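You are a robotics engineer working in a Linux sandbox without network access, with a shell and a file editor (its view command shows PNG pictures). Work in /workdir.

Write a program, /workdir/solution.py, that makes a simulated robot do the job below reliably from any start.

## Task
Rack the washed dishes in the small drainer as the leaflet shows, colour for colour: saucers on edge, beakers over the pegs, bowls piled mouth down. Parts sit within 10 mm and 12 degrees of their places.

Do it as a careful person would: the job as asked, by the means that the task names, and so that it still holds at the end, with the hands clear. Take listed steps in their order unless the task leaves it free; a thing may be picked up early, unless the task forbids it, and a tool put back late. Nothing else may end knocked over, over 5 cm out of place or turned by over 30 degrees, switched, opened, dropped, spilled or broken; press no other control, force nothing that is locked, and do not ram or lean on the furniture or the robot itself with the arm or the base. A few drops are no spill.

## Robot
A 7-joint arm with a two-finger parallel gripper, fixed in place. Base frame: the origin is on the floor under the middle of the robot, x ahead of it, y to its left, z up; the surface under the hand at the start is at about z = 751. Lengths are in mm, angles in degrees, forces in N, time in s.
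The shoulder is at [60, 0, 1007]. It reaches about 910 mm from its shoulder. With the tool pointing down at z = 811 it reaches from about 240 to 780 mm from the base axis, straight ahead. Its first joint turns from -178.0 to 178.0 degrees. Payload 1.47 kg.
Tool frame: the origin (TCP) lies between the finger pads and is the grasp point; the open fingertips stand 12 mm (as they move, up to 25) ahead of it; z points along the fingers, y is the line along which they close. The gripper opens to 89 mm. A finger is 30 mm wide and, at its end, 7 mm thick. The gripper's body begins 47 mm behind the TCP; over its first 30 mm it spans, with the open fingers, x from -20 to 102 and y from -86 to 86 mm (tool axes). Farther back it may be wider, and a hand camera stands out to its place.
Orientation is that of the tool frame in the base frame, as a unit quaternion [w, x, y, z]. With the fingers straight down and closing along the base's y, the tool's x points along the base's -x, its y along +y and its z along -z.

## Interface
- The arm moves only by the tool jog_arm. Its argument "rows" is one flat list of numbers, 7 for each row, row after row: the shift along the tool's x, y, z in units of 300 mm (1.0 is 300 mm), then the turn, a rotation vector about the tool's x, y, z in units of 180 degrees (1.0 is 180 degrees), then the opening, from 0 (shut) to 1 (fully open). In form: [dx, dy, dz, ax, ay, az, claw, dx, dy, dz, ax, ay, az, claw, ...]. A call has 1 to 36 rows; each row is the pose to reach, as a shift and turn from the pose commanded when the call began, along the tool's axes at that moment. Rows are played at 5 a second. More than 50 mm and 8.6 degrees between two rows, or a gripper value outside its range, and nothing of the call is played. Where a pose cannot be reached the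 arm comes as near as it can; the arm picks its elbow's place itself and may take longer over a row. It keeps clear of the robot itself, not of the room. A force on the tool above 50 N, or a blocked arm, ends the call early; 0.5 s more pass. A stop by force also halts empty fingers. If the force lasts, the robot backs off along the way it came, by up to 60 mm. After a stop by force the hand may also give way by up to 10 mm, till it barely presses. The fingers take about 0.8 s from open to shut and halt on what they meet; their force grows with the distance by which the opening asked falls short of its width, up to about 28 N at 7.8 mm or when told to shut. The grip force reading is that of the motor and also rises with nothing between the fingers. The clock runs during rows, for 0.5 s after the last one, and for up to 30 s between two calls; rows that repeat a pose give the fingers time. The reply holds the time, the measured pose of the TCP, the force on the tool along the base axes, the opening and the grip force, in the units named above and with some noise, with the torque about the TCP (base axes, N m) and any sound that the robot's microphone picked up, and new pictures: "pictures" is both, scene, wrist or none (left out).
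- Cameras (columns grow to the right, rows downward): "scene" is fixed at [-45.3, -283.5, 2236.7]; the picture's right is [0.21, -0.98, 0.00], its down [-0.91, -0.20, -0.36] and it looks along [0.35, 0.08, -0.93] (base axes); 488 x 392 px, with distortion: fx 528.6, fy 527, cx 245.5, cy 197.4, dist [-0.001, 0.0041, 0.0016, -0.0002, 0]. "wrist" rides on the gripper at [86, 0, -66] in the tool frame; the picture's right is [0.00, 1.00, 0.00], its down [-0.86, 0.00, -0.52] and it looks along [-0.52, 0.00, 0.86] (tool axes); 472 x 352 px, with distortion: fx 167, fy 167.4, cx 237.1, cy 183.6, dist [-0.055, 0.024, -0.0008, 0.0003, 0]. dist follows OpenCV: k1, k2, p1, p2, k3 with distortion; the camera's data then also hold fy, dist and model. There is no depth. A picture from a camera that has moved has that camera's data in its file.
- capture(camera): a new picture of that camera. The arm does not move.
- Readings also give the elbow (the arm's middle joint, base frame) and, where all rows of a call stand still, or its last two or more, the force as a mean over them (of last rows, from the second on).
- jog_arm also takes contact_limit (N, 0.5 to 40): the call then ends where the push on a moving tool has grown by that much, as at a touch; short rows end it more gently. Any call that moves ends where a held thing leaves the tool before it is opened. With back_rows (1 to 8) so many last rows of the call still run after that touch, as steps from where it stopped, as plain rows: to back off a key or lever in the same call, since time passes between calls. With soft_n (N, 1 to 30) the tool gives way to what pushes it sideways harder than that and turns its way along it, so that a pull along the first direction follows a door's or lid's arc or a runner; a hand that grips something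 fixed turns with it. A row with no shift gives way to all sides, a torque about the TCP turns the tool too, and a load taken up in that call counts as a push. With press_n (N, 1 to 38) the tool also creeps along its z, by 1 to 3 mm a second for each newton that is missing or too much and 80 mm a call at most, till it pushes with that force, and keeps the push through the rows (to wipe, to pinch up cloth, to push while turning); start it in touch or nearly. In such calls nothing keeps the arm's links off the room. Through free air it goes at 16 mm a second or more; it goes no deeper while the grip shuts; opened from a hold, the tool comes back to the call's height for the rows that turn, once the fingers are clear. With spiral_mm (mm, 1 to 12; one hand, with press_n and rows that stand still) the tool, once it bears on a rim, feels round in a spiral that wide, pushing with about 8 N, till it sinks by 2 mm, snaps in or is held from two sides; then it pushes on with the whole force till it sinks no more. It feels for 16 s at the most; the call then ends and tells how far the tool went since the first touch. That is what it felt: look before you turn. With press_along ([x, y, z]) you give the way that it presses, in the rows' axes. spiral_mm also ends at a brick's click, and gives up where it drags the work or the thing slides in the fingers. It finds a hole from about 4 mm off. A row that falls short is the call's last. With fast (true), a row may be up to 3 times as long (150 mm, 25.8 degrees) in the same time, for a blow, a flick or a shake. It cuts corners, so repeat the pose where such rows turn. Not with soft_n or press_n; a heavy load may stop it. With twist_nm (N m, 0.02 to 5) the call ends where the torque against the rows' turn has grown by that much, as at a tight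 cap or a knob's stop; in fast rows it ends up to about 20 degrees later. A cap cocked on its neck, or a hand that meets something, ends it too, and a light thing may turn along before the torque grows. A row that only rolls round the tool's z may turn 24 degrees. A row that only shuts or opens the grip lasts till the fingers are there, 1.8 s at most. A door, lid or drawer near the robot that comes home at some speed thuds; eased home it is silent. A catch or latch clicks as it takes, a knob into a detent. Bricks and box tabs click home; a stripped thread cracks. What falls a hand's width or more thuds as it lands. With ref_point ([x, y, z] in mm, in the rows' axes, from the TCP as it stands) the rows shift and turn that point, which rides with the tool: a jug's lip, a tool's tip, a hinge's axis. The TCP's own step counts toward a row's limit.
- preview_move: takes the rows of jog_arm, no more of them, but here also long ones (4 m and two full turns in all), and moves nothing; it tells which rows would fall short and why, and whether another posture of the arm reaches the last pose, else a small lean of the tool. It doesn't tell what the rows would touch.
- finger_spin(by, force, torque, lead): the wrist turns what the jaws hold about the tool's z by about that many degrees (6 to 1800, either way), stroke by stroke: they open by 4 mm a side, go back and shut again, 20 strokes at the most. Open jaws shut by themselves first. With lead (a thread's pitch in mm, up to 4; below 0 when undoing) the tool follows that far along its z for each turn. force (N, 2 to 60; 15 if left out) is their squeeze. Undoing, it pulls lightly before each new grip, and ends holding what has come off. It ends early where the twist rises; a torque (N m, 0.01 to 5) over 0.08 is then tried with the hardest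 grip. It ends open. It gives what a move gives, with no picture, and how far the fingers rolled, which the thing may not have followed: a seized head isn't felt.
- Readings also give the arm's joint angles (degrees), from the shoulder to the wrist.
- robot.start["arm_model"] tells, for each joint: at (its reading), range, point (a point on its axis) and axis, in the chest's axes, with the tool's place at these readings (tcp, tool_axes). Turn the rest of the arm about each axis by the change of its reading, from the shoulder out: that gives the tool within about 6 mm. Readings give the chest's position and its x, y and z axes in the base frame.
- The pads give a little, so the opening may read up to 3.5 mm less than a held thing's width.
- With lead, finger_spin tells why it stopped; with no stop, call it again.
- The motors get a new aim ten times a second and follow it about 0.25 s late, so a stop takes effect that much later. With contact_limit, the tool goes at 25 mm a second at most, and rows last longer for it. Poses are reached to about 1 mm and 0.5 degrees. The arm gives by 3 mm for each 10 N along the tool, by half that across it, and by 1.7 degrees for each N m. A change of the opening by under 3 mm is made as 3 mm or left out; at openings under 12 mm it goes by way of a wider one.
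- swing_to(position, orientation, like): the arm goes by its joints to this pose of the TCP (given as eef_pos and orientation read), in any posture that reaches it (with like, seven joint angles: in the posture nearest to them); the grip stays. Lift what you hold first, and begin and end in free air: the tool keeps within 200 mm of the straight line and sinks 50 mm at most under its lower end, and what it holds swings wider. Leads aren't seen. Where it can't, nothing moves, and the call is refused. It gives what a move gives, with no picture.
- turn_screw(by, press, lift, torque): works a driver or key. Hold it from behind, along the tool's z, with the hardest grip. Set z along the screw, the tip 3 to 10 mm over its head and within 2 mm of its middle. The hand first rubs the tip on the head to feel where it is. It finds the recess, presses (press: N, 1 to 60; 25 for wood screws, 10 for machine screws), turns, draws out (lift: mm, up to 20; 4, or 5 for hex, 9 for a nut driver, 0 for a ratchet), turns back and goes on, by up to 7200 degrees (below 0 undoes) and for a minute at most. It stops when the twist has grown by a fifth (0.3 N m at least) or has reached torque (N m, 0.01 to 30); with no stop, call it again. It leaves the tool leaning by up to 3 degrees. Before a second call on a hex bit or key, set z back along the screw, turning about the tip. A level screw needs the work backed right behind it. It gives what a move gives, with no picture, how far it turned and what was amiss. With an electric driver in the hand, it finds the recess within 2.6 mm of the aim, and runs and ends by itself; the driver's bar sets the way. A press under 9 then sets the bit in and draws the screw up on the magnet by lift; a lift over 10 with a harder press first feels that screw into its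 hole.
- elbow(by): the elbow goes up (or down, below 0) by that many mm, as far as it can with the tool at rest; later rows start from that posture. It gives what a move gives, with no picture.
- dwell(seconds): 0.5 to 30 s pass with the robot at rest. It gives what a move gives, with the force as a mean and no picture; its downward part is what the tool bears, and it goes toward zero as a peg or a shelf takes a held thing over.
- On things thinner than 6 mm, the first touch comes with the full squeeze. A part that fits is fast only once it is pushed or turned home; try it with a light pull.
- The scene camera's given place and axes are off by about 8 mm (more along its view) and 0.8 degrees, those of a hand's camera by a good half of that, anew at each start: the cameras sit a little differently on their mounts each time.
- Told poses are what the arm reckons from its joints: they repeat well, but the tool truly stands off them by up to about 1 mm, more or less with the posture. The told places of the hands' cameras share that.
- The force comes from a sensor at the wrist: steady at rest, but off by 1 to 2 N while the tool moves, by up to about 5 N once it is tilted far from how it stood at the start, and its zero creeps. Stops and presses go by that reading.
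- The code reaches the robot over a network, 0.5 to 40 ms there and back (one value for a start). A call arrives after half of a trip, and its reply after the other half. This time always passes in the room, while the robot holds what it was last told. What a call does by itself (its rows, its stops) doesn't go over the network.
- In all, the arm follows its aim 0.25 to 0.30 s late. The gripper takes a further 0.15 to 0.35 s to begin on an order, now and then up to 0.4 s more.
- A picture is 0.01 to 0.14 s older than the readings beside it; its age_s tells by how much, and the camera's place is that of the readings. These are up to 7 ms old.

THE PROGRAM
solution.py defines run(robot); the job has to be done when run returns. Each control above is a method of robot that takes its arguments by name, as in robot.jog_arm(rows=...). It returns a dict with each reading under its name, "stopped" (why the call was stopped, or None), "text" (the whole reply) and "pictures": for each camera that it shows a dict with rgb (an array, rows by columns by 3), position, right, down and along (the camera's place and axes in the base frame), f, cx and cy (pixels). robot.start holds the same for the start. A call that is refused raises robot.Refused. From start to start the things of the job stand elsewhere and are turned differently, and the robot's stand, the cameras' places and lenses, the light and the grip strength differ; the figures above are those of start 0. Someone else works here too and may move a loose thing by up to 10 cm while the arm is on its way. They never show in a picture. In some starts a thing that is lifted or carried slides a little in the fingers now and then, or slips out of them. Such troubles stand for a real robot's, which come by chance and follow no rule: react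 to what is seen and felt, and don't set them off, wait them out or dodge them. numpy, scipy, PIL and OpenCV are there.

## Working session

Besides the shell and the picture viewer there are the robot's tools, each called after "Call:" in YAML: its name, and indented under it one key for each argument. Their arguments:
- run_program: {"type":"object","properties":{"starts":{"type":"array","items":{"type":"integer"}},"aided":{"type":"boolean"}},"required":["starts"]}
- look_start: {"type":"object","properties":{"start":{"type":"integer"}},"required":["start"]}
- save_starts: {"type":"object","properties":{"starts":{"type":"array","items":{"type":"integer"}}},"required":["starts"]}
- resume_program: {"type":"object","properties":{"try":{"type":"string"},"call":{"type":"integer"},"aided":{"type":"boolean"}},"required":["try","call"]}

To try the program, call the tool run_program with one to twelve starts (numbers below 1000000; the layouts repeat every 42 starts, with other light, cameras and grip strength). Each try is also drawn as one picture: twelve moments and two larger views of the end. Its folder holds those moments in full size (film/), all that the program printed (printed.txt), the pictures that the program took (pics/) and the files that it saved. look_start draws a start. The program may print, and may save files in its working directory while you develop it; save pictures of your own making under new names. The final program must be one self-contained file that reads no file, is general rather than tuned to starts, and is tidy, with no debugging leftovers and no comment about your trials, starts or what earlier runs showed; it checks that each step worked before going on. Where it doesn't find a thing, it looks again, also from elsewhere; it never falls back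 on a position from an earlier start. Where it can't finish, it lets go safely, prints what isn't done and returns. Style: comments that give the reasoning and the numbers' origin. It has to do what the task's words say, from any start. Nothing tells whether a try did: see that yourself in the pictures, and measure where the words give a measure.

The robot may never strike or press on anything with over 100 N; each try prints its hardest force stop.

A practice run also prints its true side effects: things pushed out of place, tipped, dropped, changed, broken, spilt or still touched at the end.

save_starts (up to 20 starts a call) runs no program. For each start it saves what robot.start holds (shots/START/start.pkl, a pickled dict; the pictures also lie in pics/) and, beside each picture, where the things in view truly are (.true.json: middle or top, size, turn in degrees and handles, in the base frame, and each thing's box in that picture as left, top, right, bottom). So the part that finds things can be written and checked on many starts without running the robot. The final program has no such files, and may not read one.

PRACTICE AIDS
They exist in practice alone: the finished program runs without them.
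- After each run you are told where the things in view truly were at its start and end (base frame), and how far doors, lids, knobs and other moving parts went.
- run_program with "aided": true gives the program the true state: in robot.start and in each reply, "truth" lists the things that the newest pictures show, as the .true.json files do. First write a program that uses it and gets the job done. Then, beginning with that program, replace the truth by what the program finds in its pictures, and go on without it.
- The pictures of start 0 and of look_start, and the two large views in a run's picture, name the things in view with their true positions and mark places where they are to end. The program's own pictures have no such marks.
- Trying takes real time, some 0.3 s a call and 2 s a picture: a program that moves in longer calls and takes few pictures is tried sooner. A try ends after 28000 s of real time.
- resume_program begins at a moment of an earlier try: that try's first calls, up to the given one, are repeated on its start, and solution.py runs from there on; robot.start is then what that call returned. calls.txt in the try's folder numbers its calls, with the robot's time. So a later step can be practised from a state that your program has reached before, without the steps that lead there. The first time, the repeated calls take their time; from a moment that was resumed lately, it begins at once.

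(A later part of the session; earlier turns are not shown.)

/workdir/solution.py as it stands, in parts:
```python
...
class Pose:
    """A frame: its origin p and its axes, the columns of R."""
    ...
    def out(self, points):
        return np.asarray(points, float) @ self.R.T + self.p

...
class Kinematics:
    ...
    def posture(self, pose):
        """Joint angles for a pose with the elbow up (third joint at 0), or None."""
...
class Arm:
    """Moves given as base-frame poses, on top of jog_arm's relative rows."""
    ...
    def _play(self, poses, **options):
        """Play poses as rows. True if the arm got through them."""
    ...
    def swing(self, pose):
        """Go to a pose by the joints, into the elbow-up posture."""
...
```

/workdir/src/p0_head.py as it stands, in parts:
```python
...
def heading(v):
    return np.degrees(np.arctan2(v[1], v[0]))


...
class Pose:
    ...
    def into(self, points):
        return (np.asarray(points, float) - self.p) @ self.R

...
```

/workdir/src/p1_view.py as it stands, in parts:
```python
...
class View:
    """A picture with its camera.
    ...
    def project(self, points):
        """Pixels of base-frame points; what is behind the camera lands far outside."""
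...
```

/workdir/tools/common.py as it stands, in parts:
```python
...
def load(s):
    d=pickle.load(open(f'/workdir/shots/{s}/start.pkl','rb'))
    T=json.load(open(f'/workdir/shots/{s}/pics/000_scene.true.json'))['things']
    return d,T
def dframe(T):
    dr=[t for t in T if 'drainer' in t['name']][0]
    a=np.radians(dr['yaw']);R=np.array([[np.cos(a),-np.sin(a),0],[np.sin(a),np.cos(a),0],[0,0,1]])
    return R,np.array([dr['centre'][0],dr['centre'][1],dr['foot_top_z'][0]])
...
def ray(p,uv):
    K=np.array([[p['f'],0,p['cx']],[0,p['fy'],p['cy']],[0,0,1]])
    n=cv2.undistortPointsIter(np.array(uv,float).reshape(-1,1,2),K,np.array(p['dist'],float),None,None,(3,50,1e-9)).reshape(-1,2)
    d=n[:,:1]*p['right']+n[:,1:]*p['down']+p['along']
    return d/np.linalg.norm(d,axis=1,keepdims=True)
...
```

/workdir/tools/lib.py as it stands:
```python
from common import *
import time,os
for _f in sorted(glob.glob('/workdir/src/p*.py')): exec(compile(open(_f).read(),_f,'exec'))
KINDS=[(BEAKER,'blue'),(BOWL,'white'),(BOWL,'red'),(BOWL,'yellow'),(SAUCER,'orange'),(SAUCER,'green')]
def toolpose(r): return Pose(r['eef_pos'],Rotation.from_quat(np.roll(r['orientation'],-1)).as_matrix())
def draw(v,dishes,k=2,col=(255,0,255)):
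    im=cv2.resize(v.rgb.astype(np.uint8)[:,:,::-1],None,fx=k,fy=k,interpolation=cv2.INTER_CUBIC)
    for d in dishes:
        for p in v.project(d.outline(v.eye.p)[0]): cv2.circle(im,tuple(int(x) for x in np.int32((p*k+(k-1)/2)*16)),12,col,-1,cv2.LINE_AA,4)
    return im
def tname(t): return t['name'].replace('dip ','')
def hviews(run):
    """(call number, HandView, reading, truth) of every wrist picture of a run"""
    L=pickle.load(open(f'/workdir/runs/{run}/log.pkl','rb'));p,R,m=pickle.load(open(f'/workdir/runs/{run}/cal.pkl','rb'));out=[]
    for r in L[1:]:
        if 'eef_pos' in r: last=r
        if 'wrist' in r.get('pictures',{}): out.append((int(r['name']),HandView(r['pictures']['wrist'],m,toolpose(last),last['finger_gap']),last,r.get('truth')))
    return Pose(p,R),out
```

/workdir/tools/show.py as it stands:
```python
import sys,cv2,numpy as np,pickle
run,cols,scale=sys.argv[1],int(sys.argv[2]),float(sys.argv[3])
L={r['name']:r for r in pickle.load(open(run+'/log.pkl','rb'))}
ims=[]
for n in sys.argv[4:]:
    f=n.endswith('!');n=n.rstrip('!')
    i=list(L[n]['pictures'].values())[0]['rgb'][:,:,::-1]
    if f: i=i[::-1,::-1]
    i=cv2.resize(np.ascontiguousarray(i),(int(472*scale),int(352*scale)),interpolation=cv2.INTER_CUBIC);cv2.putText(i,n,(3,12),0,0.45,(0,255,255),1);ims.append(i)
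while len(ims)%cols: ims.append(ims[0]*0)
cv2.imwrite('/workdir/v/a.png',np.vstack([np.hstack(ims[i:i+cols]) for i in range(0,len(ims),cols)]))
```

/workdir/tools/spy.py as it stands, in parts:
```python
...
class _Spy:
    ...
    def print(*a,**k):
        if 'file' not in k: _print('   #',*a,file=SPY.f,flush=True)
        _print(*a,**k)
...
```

```bash
cd /workdir && sed -n '28,56p' runs/011_start1/trace.txt | grep -v capture | cut -c1-260; echo; tail -12 runs/011_start4/trace.txt | cut -c1-220; echo; grep -v "capture\|jog_a" runs/011_start9/trace.txt | grep -v found | cut -c5-110 | paste -sd'|' | cut -c1-4200; grep "reach" runs/011_start9/trace.txt | head -1
```

```text
   . found yellow bowl ([396.5, -64.4, 4.0], [-0.0, 0.0, -1.0]) 0.84
   . found red bowl ([262.4, -62.1, 4.2], [-0.0, 0.01, -1.0]) 0.87
   . found white bowl ([281.3, 42.9, 6.3], [-0.01, -0.0, -1.0]) 0.91
   . found blue beaker ([429.4, 43.5, 18.4], [-0.0, 0.0, -1.0]) 0.99
   . found blue beaker ([260.4, 153.9, 19.6], [-0.01, 0.01, -1.0]) 0.98
   . found blue beaker ([347.9, 148.5, 18.6], [-0.0, 0.01, -1.0]) 0.96
   . found blue beaker ([435.7, 143.0, 18.5], [-0.0, 0.0, -1.0]) 0.92
24 jog_a 9 t 43.4 [585.5, 324.1, 1012.7] F [0.5, -0.3, -0.4] gap 88.8 0.0 J [29, 18, -4, 90, 21, 60, -18] 
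26 jog_a 10 t 46.0 [509.4, 422.7, 1012.6] F [-0.3, 0.0, -0.4] gap 88.8 0.1 J [52, 18, -4, 91, -18, 59, 16] 
   . plan blue beaker 1.47 2.5
28 jog_a 13 t 48.6 [595.6, 412.8, 1012.2] F [-0.2, 0.1, 0.2] gap 75.9 0.1 J [38, 57, -1, 22, 0, 99, 7]  out of reach, approached as far as the arm can: row 6 (row 6: the arm is stretched; short by 4.0 mm and 1.0 degrees)
   # Setback: the arm fell short of its aim
29 jog_a 9 t 51.0 [506.0, 422.7, 1012.5] F [-0.2, 0.1, -0.4] gap 75.9 0.1 J [52, 17, -4, 91, -18, 60, 16] 
31 jog_a 10 t 53.6 [582.2, 323.7, 1012.7] F [0.6, -0.2, -0.3] gap 75.9 0.1 J [28, 17, -2, 91, 21, 60, -18] 
33 jog_a 5 t 55.2 [586.2, 323.7, 1012.8] F [0.4, 0.1, -0.4] gap 75.9 0.2 J [28, 18, -2, 90, 21, 60, -18] 
35 jog_a 10 t 57.8 [509.6, 423.9, 1012.5] F [-0.1, -0.1, -0.4] gap 75.9 0.0 J [52, 18, -3, 91, -18, 59, 17] 
   . plan blue beaker 1.5 2.5
37 jog_a 13 t 59.9 [595.8, 413.0, 1012.2] F [-0.1, 0.1, 0.1] gap 75.9 0.1 J [38, 57, -2, 21, 1, 100, 7]  out of reach, approached as far as the arm can: row 6 (row 6: the arm is stretched; short by 4.0 mm and 1.0 degrees)
   # Setback: the arm fell short of its aim
38 jog_a 9 t 62.2 [582.2, 323.6, 1012.9] F [0.7, 0.0, -0.3] gap 75.9 0.1 J [24, 17, 2, 91, 18, 60, -16] 
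40 jog_a 10 t 64.8 [505.9, 423.3, 1013.0] F [-0.1, 0.1, -0.3] gap 75.9 0.0 J [47, 17, 1, 91, -20, 60, 18] 

62 jog_a 16 t 110.4 [511.3, -240.5, 1012.2] F [-0.5, 0.1, -0.3] gap 76.4 0.0 J [-32, -2, 10, 116, -21, 55, 21] 
63 capture wrist
64 jog_a 10 t 113.0 [440.2, -343.1, 1012.3] F [0.3, -0.1, 0.8] gap 76.4 0.0 J [-42, -1, -6, 116, 21, 56, -22] 
65 capture wrist
   . plan blue beaker 2.5 1.53
66 jog_a 13 t 116.4 [527.7, -327.6, 874.9] F [-0.1, 0.2, 0.1] gap 76.4 0.1 J [-35, 24, 0, 99, 0, 55, -4] 
67 capture wrist
   . hover [-0.2 -0.6 -0. ] 1.0 0.58
68 jog_a 3 t 119.2 [527.5, -327.9, 825.3] F [0.3, -0.1, 0.1] gap 76.4 0.0 J [-35, 28, 0, 102, 0, 49, -4] 
69 jog_a 3 t 121.0 [527.4, -328.0, 825.6] F [0.2, 0.0, -0.1] gap 58.0 25.9 J [-35, 28, 0, 102, 0, 49, -4] 
70 jog_a 20 t 122.3 [526.7, -324.6, 924.8] F [0.4, 0.2, -0.2] gap 39.2 1.8 J [-35, 20, 0, 96, 0, 62, -5] stopped in row 5: the held thing left the tool; the commanded pose is now the measured one
   # Setback: stopped in row 5: the held thing left the tool; the commanded pose is now the measured one

ing 0 t 2.4 [224.8, 335.3, 1034.4] F [-0.5, -0.1, 0.4] gap 88.7 0.0 J [64, -20, 0, 126, 0, 74, 0] | plan blue beaker 1.53 2.5| hover [0.6 0.1 0. ] 1.0 0.75| in hand [ 0.4  0.1 -1.4] [ 0.  -0.2  0. ] 0.72 0.73| touch [-0.3 -0.7  1.6] [-0.4, -0.2, 0.4]| in hand [ 0.5 -0.   0.1] [-0.1 -0.2 -0. ] 0.72 0.81| PLACED [('blue beaker', ([-128.8, 54.6, 38.0], [-0.0, 0.0, -1.0]))]| plan blue beaker 1.64 2.48| hover [0.7 0.  0. ] 1.0 0.71| in hand [ 0.6 -0.2 -1.3] [ 0.2 -0.3 -0. ] 0.71 0.96| touch [0.2 0.1 1.2] [-0.5, 0.1, 0.3]| in hand [ 0.3 -0.2 -0.2] [-0.  -0.7 -0. ] 0.71 0.78| PLACED [('blue beaker', ([-42.6, 55.2, 38.2], [-0.0, -0.0, -1.0]))]| plan blue beaker 2.5 2.47| hover [ 0.1 -0.2  0. ] 1.0 0.71| in hand [ 0.7  0.2 -1.1]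 [-0.1  0.  -0. ] 0.71 0.96| touch [-0.5  0.3  1.1] [-0.5, -0.2, 0.6]| in hand [ 0.  -0.1 -0.3] [-0.4 -0.1  0. ] 0.71 0.82| PLACED [('blue beaker', ([42.8, 55.3, 38.4], [-0.0, 0.0, -1.0]))]| plan blue beaker 2.5 1.52| hover [0.5 0.2 0. ] 1.0 0.75| in hand [ 0.6 -0.2 -1.5] [ 0.  -0.3  0. ] 0.72 0.83| touch [-0.1  0.8  1.3] [-0.6, -0.2, 0.8]| in hand [ 0.1 -0.1 -0.1] [-0.  -0.6  0. ] 0.69 0.78| PLACED [('blue beaker', ([128.7, 55.7, 39.0], [-0.0, -0.0, -1.0]))]| plan white bowl 2.5 2.33| hover [0.6 0.3 0. ] 1.0 0.82| in hand [-0.   0.9  0.7] [0.2 0.2 0. ] 0.73 0.89| touch [ 0.   0.2 -0.2] [-0.6, -0.2, 0.3]| in hand [ 0.1 -0.3 -0.5] [-0.   0.2  0. ] 0.71 0.82| PLACED [('white bowl', ([91.1, -54.4, 24.2], [-0.0, 0.0, -1.0]))]| plan red bowl 2.32 0.98| plan red bowl 1.68 1.18| hover [0.5 0.1 0. ] 1.0 0.9| in hand [-0.1  0.7  0.2] [-0.1 -0.1 -0. ] 0.65 1.0| touch [0.6 0.4 0.4] [-0.6, -0.3, 0.2]| in hand [ 0.5 -0.1 -0.1] [0.1 0.5 0. ] 0.65 0.93| PLACED [('red bowl', ([91.8, -53.9, 36.7], [-0.0, -0.0, -1.0]))]| plan yellow bowl 2.5 1.02| hover [ 0.5 -0.  -0. ] 1.0 0.85| in hand [-0.3  0.5  0.8] [ 0.1 -0.1 -0. ] 0.71 0.93| touch [0.3 0.  0.1] [-0.5, -0.1, 0.5]| in hand [ 0.2 -0.4 -0.3] [ 0.2 -0.3 -0. ] 0.71 0.96| PLACED [('yellow bowl', ([91.4, -54.6, 50.1], [-0.0, 0.0, -1.0]))]| plan orange saucer 0.91 2.03| hover [ 0.5 -0.2  0. ] 0.88 0.82| in hand [1.1 0.5 0.5] [ 0.2 -0.3 -0.3] 0.71 1.0| touch [ 0.4  0.7 -1.9] [-1.2, 0.8, -0.3]| in hand [-0.4 -0.  -0.2] [-0.5 -0.2 -0.2] 0.71 0.88| PLACED [('orange saucer', ([-135.9, -57.8, 44.2], [1.0, -0.01, 0.03]))]| plan green saucer 2.5 2.03| Setback: the arm fell short of its aim| plan green saucer 2.5 2.03| Setback: the arm fell short of its aim| plan green saucer 2.5 2.03| Setback: the arm fell short of its aim| plan green saucer 2.5 2.03|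 Setback: the arm fell short of its aim| plan orange saucer 2.5 2.03| hover [ 0.5 -0.   0. ] 0.9 0.9| in hand [ 0.2  0.9 -0.6] [ 0.2 -0.1 -0.1] 0.69 0.68| touch [ 0.1 -0.1  1.2] [-1.5, 1.3, 0.2]| in hand [-0.   0.2 -0.2] [-0.3  0.   0. ] 0.71 0.61| PLACED [('orange saucer', ([-58.2, -57.6, 42.6], [0.99, -0.0, 0.14]))]| plan green saucer 2.5 2.03| hover [1.4 0.9 0. ] 0.88 0.92| in hand [ 0.   0.9 -0.5] [ 0.3 -0.4 -0.4] 0.71 0.95| touch [-0.3  1.  -0.9] [-1.7, 0.9, -0.9]| in hand [ 0.1  0.2 -1. ] [-0.4  0.1  0.1] 0.71 0.68| PLACED [('green saucer', ([-22.3, -58.5, 43.1], [1.0, -0.0, 0.03]))]| not done: ['green saucer']
180 jog_a 18 t 308.9 [-115.4, 463.3, 1012.9] F [-0.9, -0.1, -0.5] gap 13.9 0.2 J [166, -6, -45, 118, -32, 59, 25]  out of reach, approached as far as the arm can: row 4 (row 4: the arm would meet the robot's body; short by 3.0 mm and 6.0 degrees)
```

```bash
cd /workdir/tools && python - <<'E'
from lib import *
for s in range(30):
    d,T=load(s);R,t=dframe(T);p=np.array(d['pictures']['scene']['position']);sh=np.array([60,0,0])
    print(s,p.round(),'dr brg',round(heading(t-sh)),end=' | ')
E
cd ..; sed -n '/^17[4-9] \|^18[0-6] /p' runs/011_start9/trace.txt | grep -v capture| cut -c1-130; ls runs/011_start9/film | head -20; python tools/show.py runs/011_start9 3 1 0 177 179
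```

```text
0 [ -45. -284. 2237.] dr brg -27 | 1 [ 294.  -28. 2240.] dr brg 60 | 2 [ 174.  269. 1876.] dr brg -4 | 3 [ 234. -172. 1912.] dr brg 19 | 4 [ 180.  247. 1929.] dr brg 13 | 5 [ 252.  282. 1963.] dr brg 43 | 6 [  90.  467. 1918.] dr brg 48 | 7 [ 171.  258. 1930.] dr brg 37 | 8 [  31.  453. 1918.] dr brg 56 | 9 [-114.  525. 1925.] dr brg 75 | 10 [ 166.  142. 1915.] dr brg 33 | 11 [ 192.  294. 1933.] dr brg 19 | 12 [ 192.   36. 1907.] dr brg 26 | 13 [  78. -150. 2264.] dr brg -9 | 14 [ 184.  -35. 1947.] dr brg -6 | 15 [  54.  463. 1944.] dr brg 66 | 16 [ 380.  202. 1939.] dr brg 59 | 17 [ 446.   -7. 1884.] dr brg 54 | 18 [ 200.  266. 1948.] dr brg 41 | 19 [  54. -292. 1895.] dr brg -26 | 20 [ 315.  132. 1943.] dr brg 51 | 21 [ 278.   98. 2282.] dr brg 42 | 22 [ -61.  311. 2270.] dr brg 58 | 23 [ 203.  284. 1955.] dr brg 46 | 24 [  53.  570. 1886.] dr brg 49 | 25 [ 307.  163. 1953.] dr brg 32 | 26 [ 447.   -2. 1902.] dr brg 54 | 27 [ 146.  243. 2282.] dr brg 47 | 28 [ 420.   72. 1901.] dr brg 55 | 29 [ 139.   -6. 1925.] dr brg 1 | 174 jog_a 10 t 299.5 [-26.4, 381.9, 1012.9] F [-0.8, 0.1, -0.4] gap 13.9 0.1 J [56, -38, 46, 137, 13, 57, -1] 
176 jog_a 11 t 302.7 [8.7, 487.6, 1013.4] F [-1.1, 0.7, -0.8] gap 13.9 0.1 J [61, -6, 26, 119, 25, 57, -25] 
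178 jog_a 10 t 306.5 [-112.4, 459.6, 1013.2] F [-0.7, 0.2, -0.6] gap 13.9 0.1 J [134, -6, -16, 119, -23, 56, 24] 
180 jog_a 18 t 308.9 [-115.4, 463.3, 1012.9] F [-0.9, -0.1, -0.5] gap 13.9 0.2 J [166, -6, -45, 118, -32, 59, 25]  out of reach, a
181 jog_a 11 t 311.7 [-34.2, 425.2, 1013.3] F [-1.2, 0.4, -0.7] gap 13.9 0.0 J [150, -26, -49, 131, -4, 53, -4] 
183 jog_a 10 t 314.4 [-150.9, 380.9, 1012.4] F [-0.8, 0.2, -0.5] gap 13.9 0.0 J [148, -17, -18, 129, -28, 59, 30] 
185 jog_a 7 t 316.4 [-112.4, 459.1, 1013.2] F [-1.0, 0.1, -0.6] gap 13.9 0.1 J [151, -6, -32, 119, -26, 57, 26] 
00_0s.png
01_27s.png
02_49s.png
03_72s.png
04_98s.png
05_119s.png
06_153s.png
07_184s.png
08_232s.png
09_290s.png
10_345s.png
11_426s.png
```

View /workdir/runs/011_start9/film.png

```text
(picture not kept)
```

```bash
cd /workdir && python - <<'E'
import pickle
L=pickle.load(open('runs/011_start9/log.pkl','rb'))
rows=[round(x,5) for x in L[180]['kw']['rows']]
open('tools/x4.py','w').write('''
def run(robot):
    A=Arm(robot);rows=%r
    r=robot.preview_move(rows=rows);print({k:v for k,v in r.items() if k!='truth'})
    r=robot.elbow(by=200);print(r['joint angles'],r['elbow'],r['text'][-200:])
    print(robot.preview_move(rows=rows)['text'])
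    A.swing(A.pose);print(A.reading['joint angles'],A.reading['elbow'])
    print(robot.preview_move(rows=rows)['text'])
    P=A.pose
    for k in range(0,len(rows),7):
        q=Pose(P.out(np.array(rows[k:k+3])*300),P.R@Rotation.from_rotvec(np.array(rows[k+3:k+6])*np.pi).as_matrix())
        ok=A._play([q]);print(ok,np.round(A.reading['joint angles']).astype(int),A.model.posture(q).round().astype(int))
        if not ok: break
'''%rows)
E
cat src/p*.py tools/x4.py > solution.py; cd tools; python - <<'E'
from lib import *
d,T=load(9);p=d['pictures']['scene']
r=ray(p,[[(441-71)/498*488,(903-600)/400*392],[487,(920-600)/400*392]]);o=np.array(p['position'])
for z in (0,300,500,700): print(z,(o+r[0]*(z-o[2])/r[0][2]).round())
E
```

```text
0 [-35. -35.   0.]
300 [-47.  52. 300.]
500 [-55. 110. 500.]
700 [-64. 168. 700.]
```

Call:
resume_program:
  try: "011_start9"
  call: 179

```text
start 9: the program crashed; ended at 308 s after 4 calls; force stops 0; side effects: none; picture: runs/012_start9/film.png
truly, at the start (base frame, mm): small steel drainer middle [176.0, 432.0, 800.0], turned -31.0 degrees; orange saucer middle [-187.0, 609.0, 772.0], turned -30.0 degrees; green saucer middle [-66.0, 538.0, 772.0], turned 10.0 degrees; orange saucer middle [9.0, 665.0, 772.0], turned 50.0 degrees; green saucer middle [-112.0, 736.0, 772.0], turned 90.0 degrees; blue beaker middle [458.0, 428.0, 799.0], turned -31.0 degrees; blue beaker middle [533.0, 383.0, 799.0], turned -6.0 degrees; blue beaker middle [609.0, 338.0, 799.0], turned 19.0 degrees; blue beaker middle [558.0, 252.0, 799.0], turned 44.0 degrees; white dip bowl middle [425.0, 319.0, 783.0], turned -31.0 degrees; red dip bowl middle [361.0, 235.0, 783.0], turned -31.0 degrees; yellow dip bowl middle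 [479.0, 171.0, 783.0], turned -31.0 degrees; grey tray middle [-89.0, 637.0, 762.0], turned -30.0 degrees
truly, at the end (base frame, mm): small steel drainer middle [176.0, 432.0, 800.0], turned -31.0 degrees; orange saucer middle [-187.0, 609.0, 772.0], turned -30.0 degrees; green saucer middle [-66.0, 538.0, 772.0], turned 10.0 degrees; orange saucer middle [30.0, 452.0, 824.0], turned 55.0 degrees; green saucer middle [-112.0, 736.0, 772.0], turned 90.0 degrees; blue beaker middle [94.0, 545.0, 819.0], turned -1.0 degrees; blue beaker middle [168.0, 502.0, 819.0], turned 69.0 degrees; blue beaker middle [315.0, 414.0, 819.0], turned 79.0 degrees; blue beaker middle [241.0, 458.0, 819.0], turned 120.0 degrees; white dip bowl middle [227.0, 339.0, 803.0], turned -16.0 degrees; red dip bowl middle [228.0, 339.0, 816.0], turned -16.0 degrees; yellow dip bowl middle [227.0, 339.0, 829.0], turned 14.0 degrees; grey tray middle [-89.0, 637.0, 762.0], turned -30.0 degrees
{'stopped': None, 'text': "would fall short: row 4, 5, 6, 7, 8, 9, 10, 11, 12, 13, 14, 15, 16, 17, 18 (row 4: the arm would meet the robot's body; short by 3.0 mm and 6.0 degrees; another posture of the arm reaches the last pose)", 'would fall short': "row 4, 5, 6, 7, 8, 9, 10, 11, 12, 13, 14, 15, 16, 17, 18 (row 4: the arm would meet the robot's body; short by 3.0 mm and 6.0 degrees; another posture of the arm reaches the last pose)", 'pictures': {}}
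[134.5, -6.0, -16.3, 119.9, -23.6, 56.9, 24.3] [57.1, 24.0, 1304.1]  -23.6, 56.9, 24.3]
elbow: [57.1, 24.0, 1304.1]
out of reach, approached as far as the arm can: row 1
chest position: [0.1, 0.0, 1007.1]
chest axes: [[1.0, 0.0, 0.0], [0.0, 1.0, 0.0], [0.0, 0.0, 1.0]]
would fall short: row 4, 5, 6, 7, 8, 9, 10, 11, 12, 13, 14, 15, 16, 17, 18 (row 4: the arm would meet the robot's body; short by 3.0 mm and 6.0 degrees; another posture of the arm reaches the last pose)
Traceback (most recent call last):
  File "solution.py", line 700, in swing
    self._take(self.robot.swing_to(
               ~~~~~~~~~~~~~~~~~~~^
Refused: it found no way there; nothing moved

The above exception was the direct cause of the following exception:

Traceback (most recent call last):
  File "solution.py", line 1022, in run
    A.swing(A.pose);print(A.reading['joint angles'],A.reading['elbow'])
    ~~~~~~~^^^^^^^^
  File "solution.py", line 704, in swing
    raise Setback(str(refusal)) from refusal
<run_path>.Setback: it found no way there; nothing moved
```

```bash
cd /workdir/tools; python - <<'E'
from lib import *
ims=[]
for s in (0,19,13,9,15,2,22,14):
    d,T=load(s);v=View(d['pictures']['scene']);im=np.ascontiguousarray(v.rgb.astype(np.uint8)[:,:,::-1])
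    for z in range(650,1400,100): cv2.circle(im,tuple(int(x) for x in v.project(np.array([-62,160,z]))),2,(0,255,0),-1)
    ims.append(cv2.resize(im,None,fx=.66,fy=.66,interpolation=cv2.INTER_AREA))
cv2.imwrite('/workdir/v/a.png',np.vstack([np.hstack(ims[:4]),np.hstack(ims[4:])]))
E
```

```text
(no output)
```

View /workdir/v/a.png

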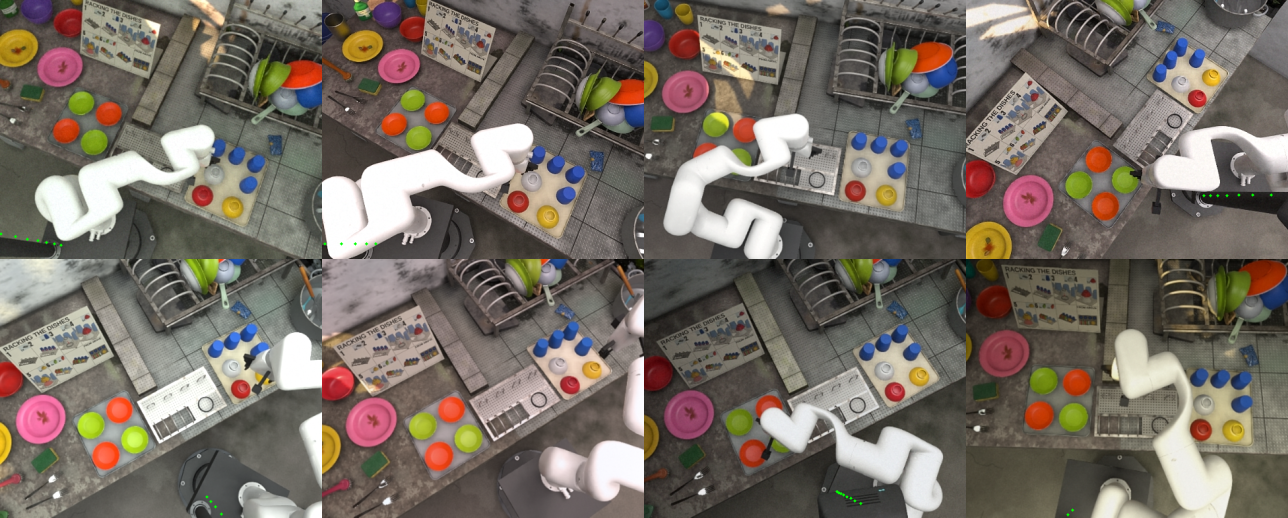

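```bash
cd /workdir/tools; cat > sauc.py <<'E'
import sys
from lib import *
for run in sys.argv[1:]:
    L=pickle.load(open(f'/workdir/runs/{run}/log.pkl','rb'));D=Pose(*pickle.load(open(f'/workdir/runs/{run}/cal.pkl','rb'))[:2])
    for i,r in enumerate(L):
        if r['call']=='jog_arm' and r['kw'].get('contact_limit')==4 and r['finger_gap']<9:
            p=np.array(r['eef_pos'])-[0,0,60]-D.R[:,0]*17;o=[]
            for q in L[i-2:i+9]:
                if q['call']=='capture' and q.get('truth'):
                    t=min([t for t in q['truth'] if 'saucer' in t['name']],key=lambda t:np.linalg.norm((t['centre']-p)[:2]))
                    c=D.into(t['centre']);o.append(f"({(c[0]+133+19)%38-19:.1f} {c[1]+58:.1f} {c[2]-45.5:.1f} t{t['tilt']})")
            print(run[4:],i,(np.array(r['contact_force'])@D.R).round(1),'T' if r['stopped'] else '-',*o[:4])
E
python sauc.py 011_start1 011_start9; grep -A8 "^222 " ../runs/011_start9/trace.txt | cut -c1-200
```

```text
start1 236 [-0.3  0.7  0.1] T (0.2 -0.7 95.2 t91) (-3.0 0.9 -0.8 t90) (-3.0 0.9 -1.8 t87) (-3.0 0.9 -1.8 t87)
start1 255 [-0.3  1.  -0.1] T (1.2 0.1 94.2 t91) (-1.6 0.8 -0.8 t89) (-3.8 0.7 -1.8 t87) (-3.8 0.7 -1.8 t87)
start1 274 [-0.5  0.7  0.1] T (0.4 -0.1 95.2 t90) (-3.2 0.1 -0.8 t90) (-3.2 0.1 -0.8 t89) (-3.2 0.1 -0.8 t89)
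start1 293 [-0.5  0.8  0.4] T (-0.4 -0.3 95.2 t90) (-2.6 -0.4 -0.8 t90) (-4.0 -0.1 -0.8 t88) (-4.0 -0.1 -0.8 t88)
start9 168 [-1.4  0.1 -0.3] T (0.2 -0.2 94.8 t90) (-1.2 0.2 -1.2 t89) (-2.6 0.5 -1.2 t88) (-2.6 0.5 -1.2 t88)
start9 223 [-2.   0.4  0.2] T (-0.0 -0.5 93.8 t90) (-2.3 -0.7 0.8 t90) (-0.5 0.3 -3.2 t82) (-0.5 0.3 -3.2 t82)
start9 242 [-1.9 -0.1 -0.9] T (0.4 1.3 95.8 t90) (-2.2 -0.2 -1.2 t89) (-3.0 -0.7 -1.2 t88) (-3.0 -0.7 -1.2 t88)
222 jog_a 1 t 376.9 [109.1, 403.5, 971.1] F [-1.6, 1.0, -1.3] gap 5.3 26.6 J [-23, 99, 107, 139, -57, 69, 56] 
223 jog_a 4 t 381.2 [109.4, 403.7, 886.5] F [-1.5, 1.3, 0.2] gap 5.3 26.8 J [-28, 98, 93, 143, -64, 61, 49] stopped in row 4: TOUCH
   . touch [ 0.1 -0.1  1.2] [-1.5, 1.3, 0.2]
224 capture wrist
   . in hand [-0.   0.2 -0.2] [-0.3  0.   0. ] 0.71 0.61
225 jog_a 3 t 382.8 [109.4, 403.7, 886.6] F [-1.4, 0.6, -1.0] gap 13.9 0.0 J [-28, 98, 93, 143, -64, 61, 49] 
226 jog_a 4 t 384.2 [131.6, 390.6, 910.7] F [-1.4, 0.7, -0.7] gap 13.9 0.1 J [-31, 98, 97, 142, -59, 65, 47] 
227 jog_a 15 t 387.8 [153.0, 342.1, 1013.1] F [-1.2, 0.3, -0.6] gap 13.9 0.0 J [-27, 83, 126, 138, -53, 87, 36] 
228 capture wrist
```

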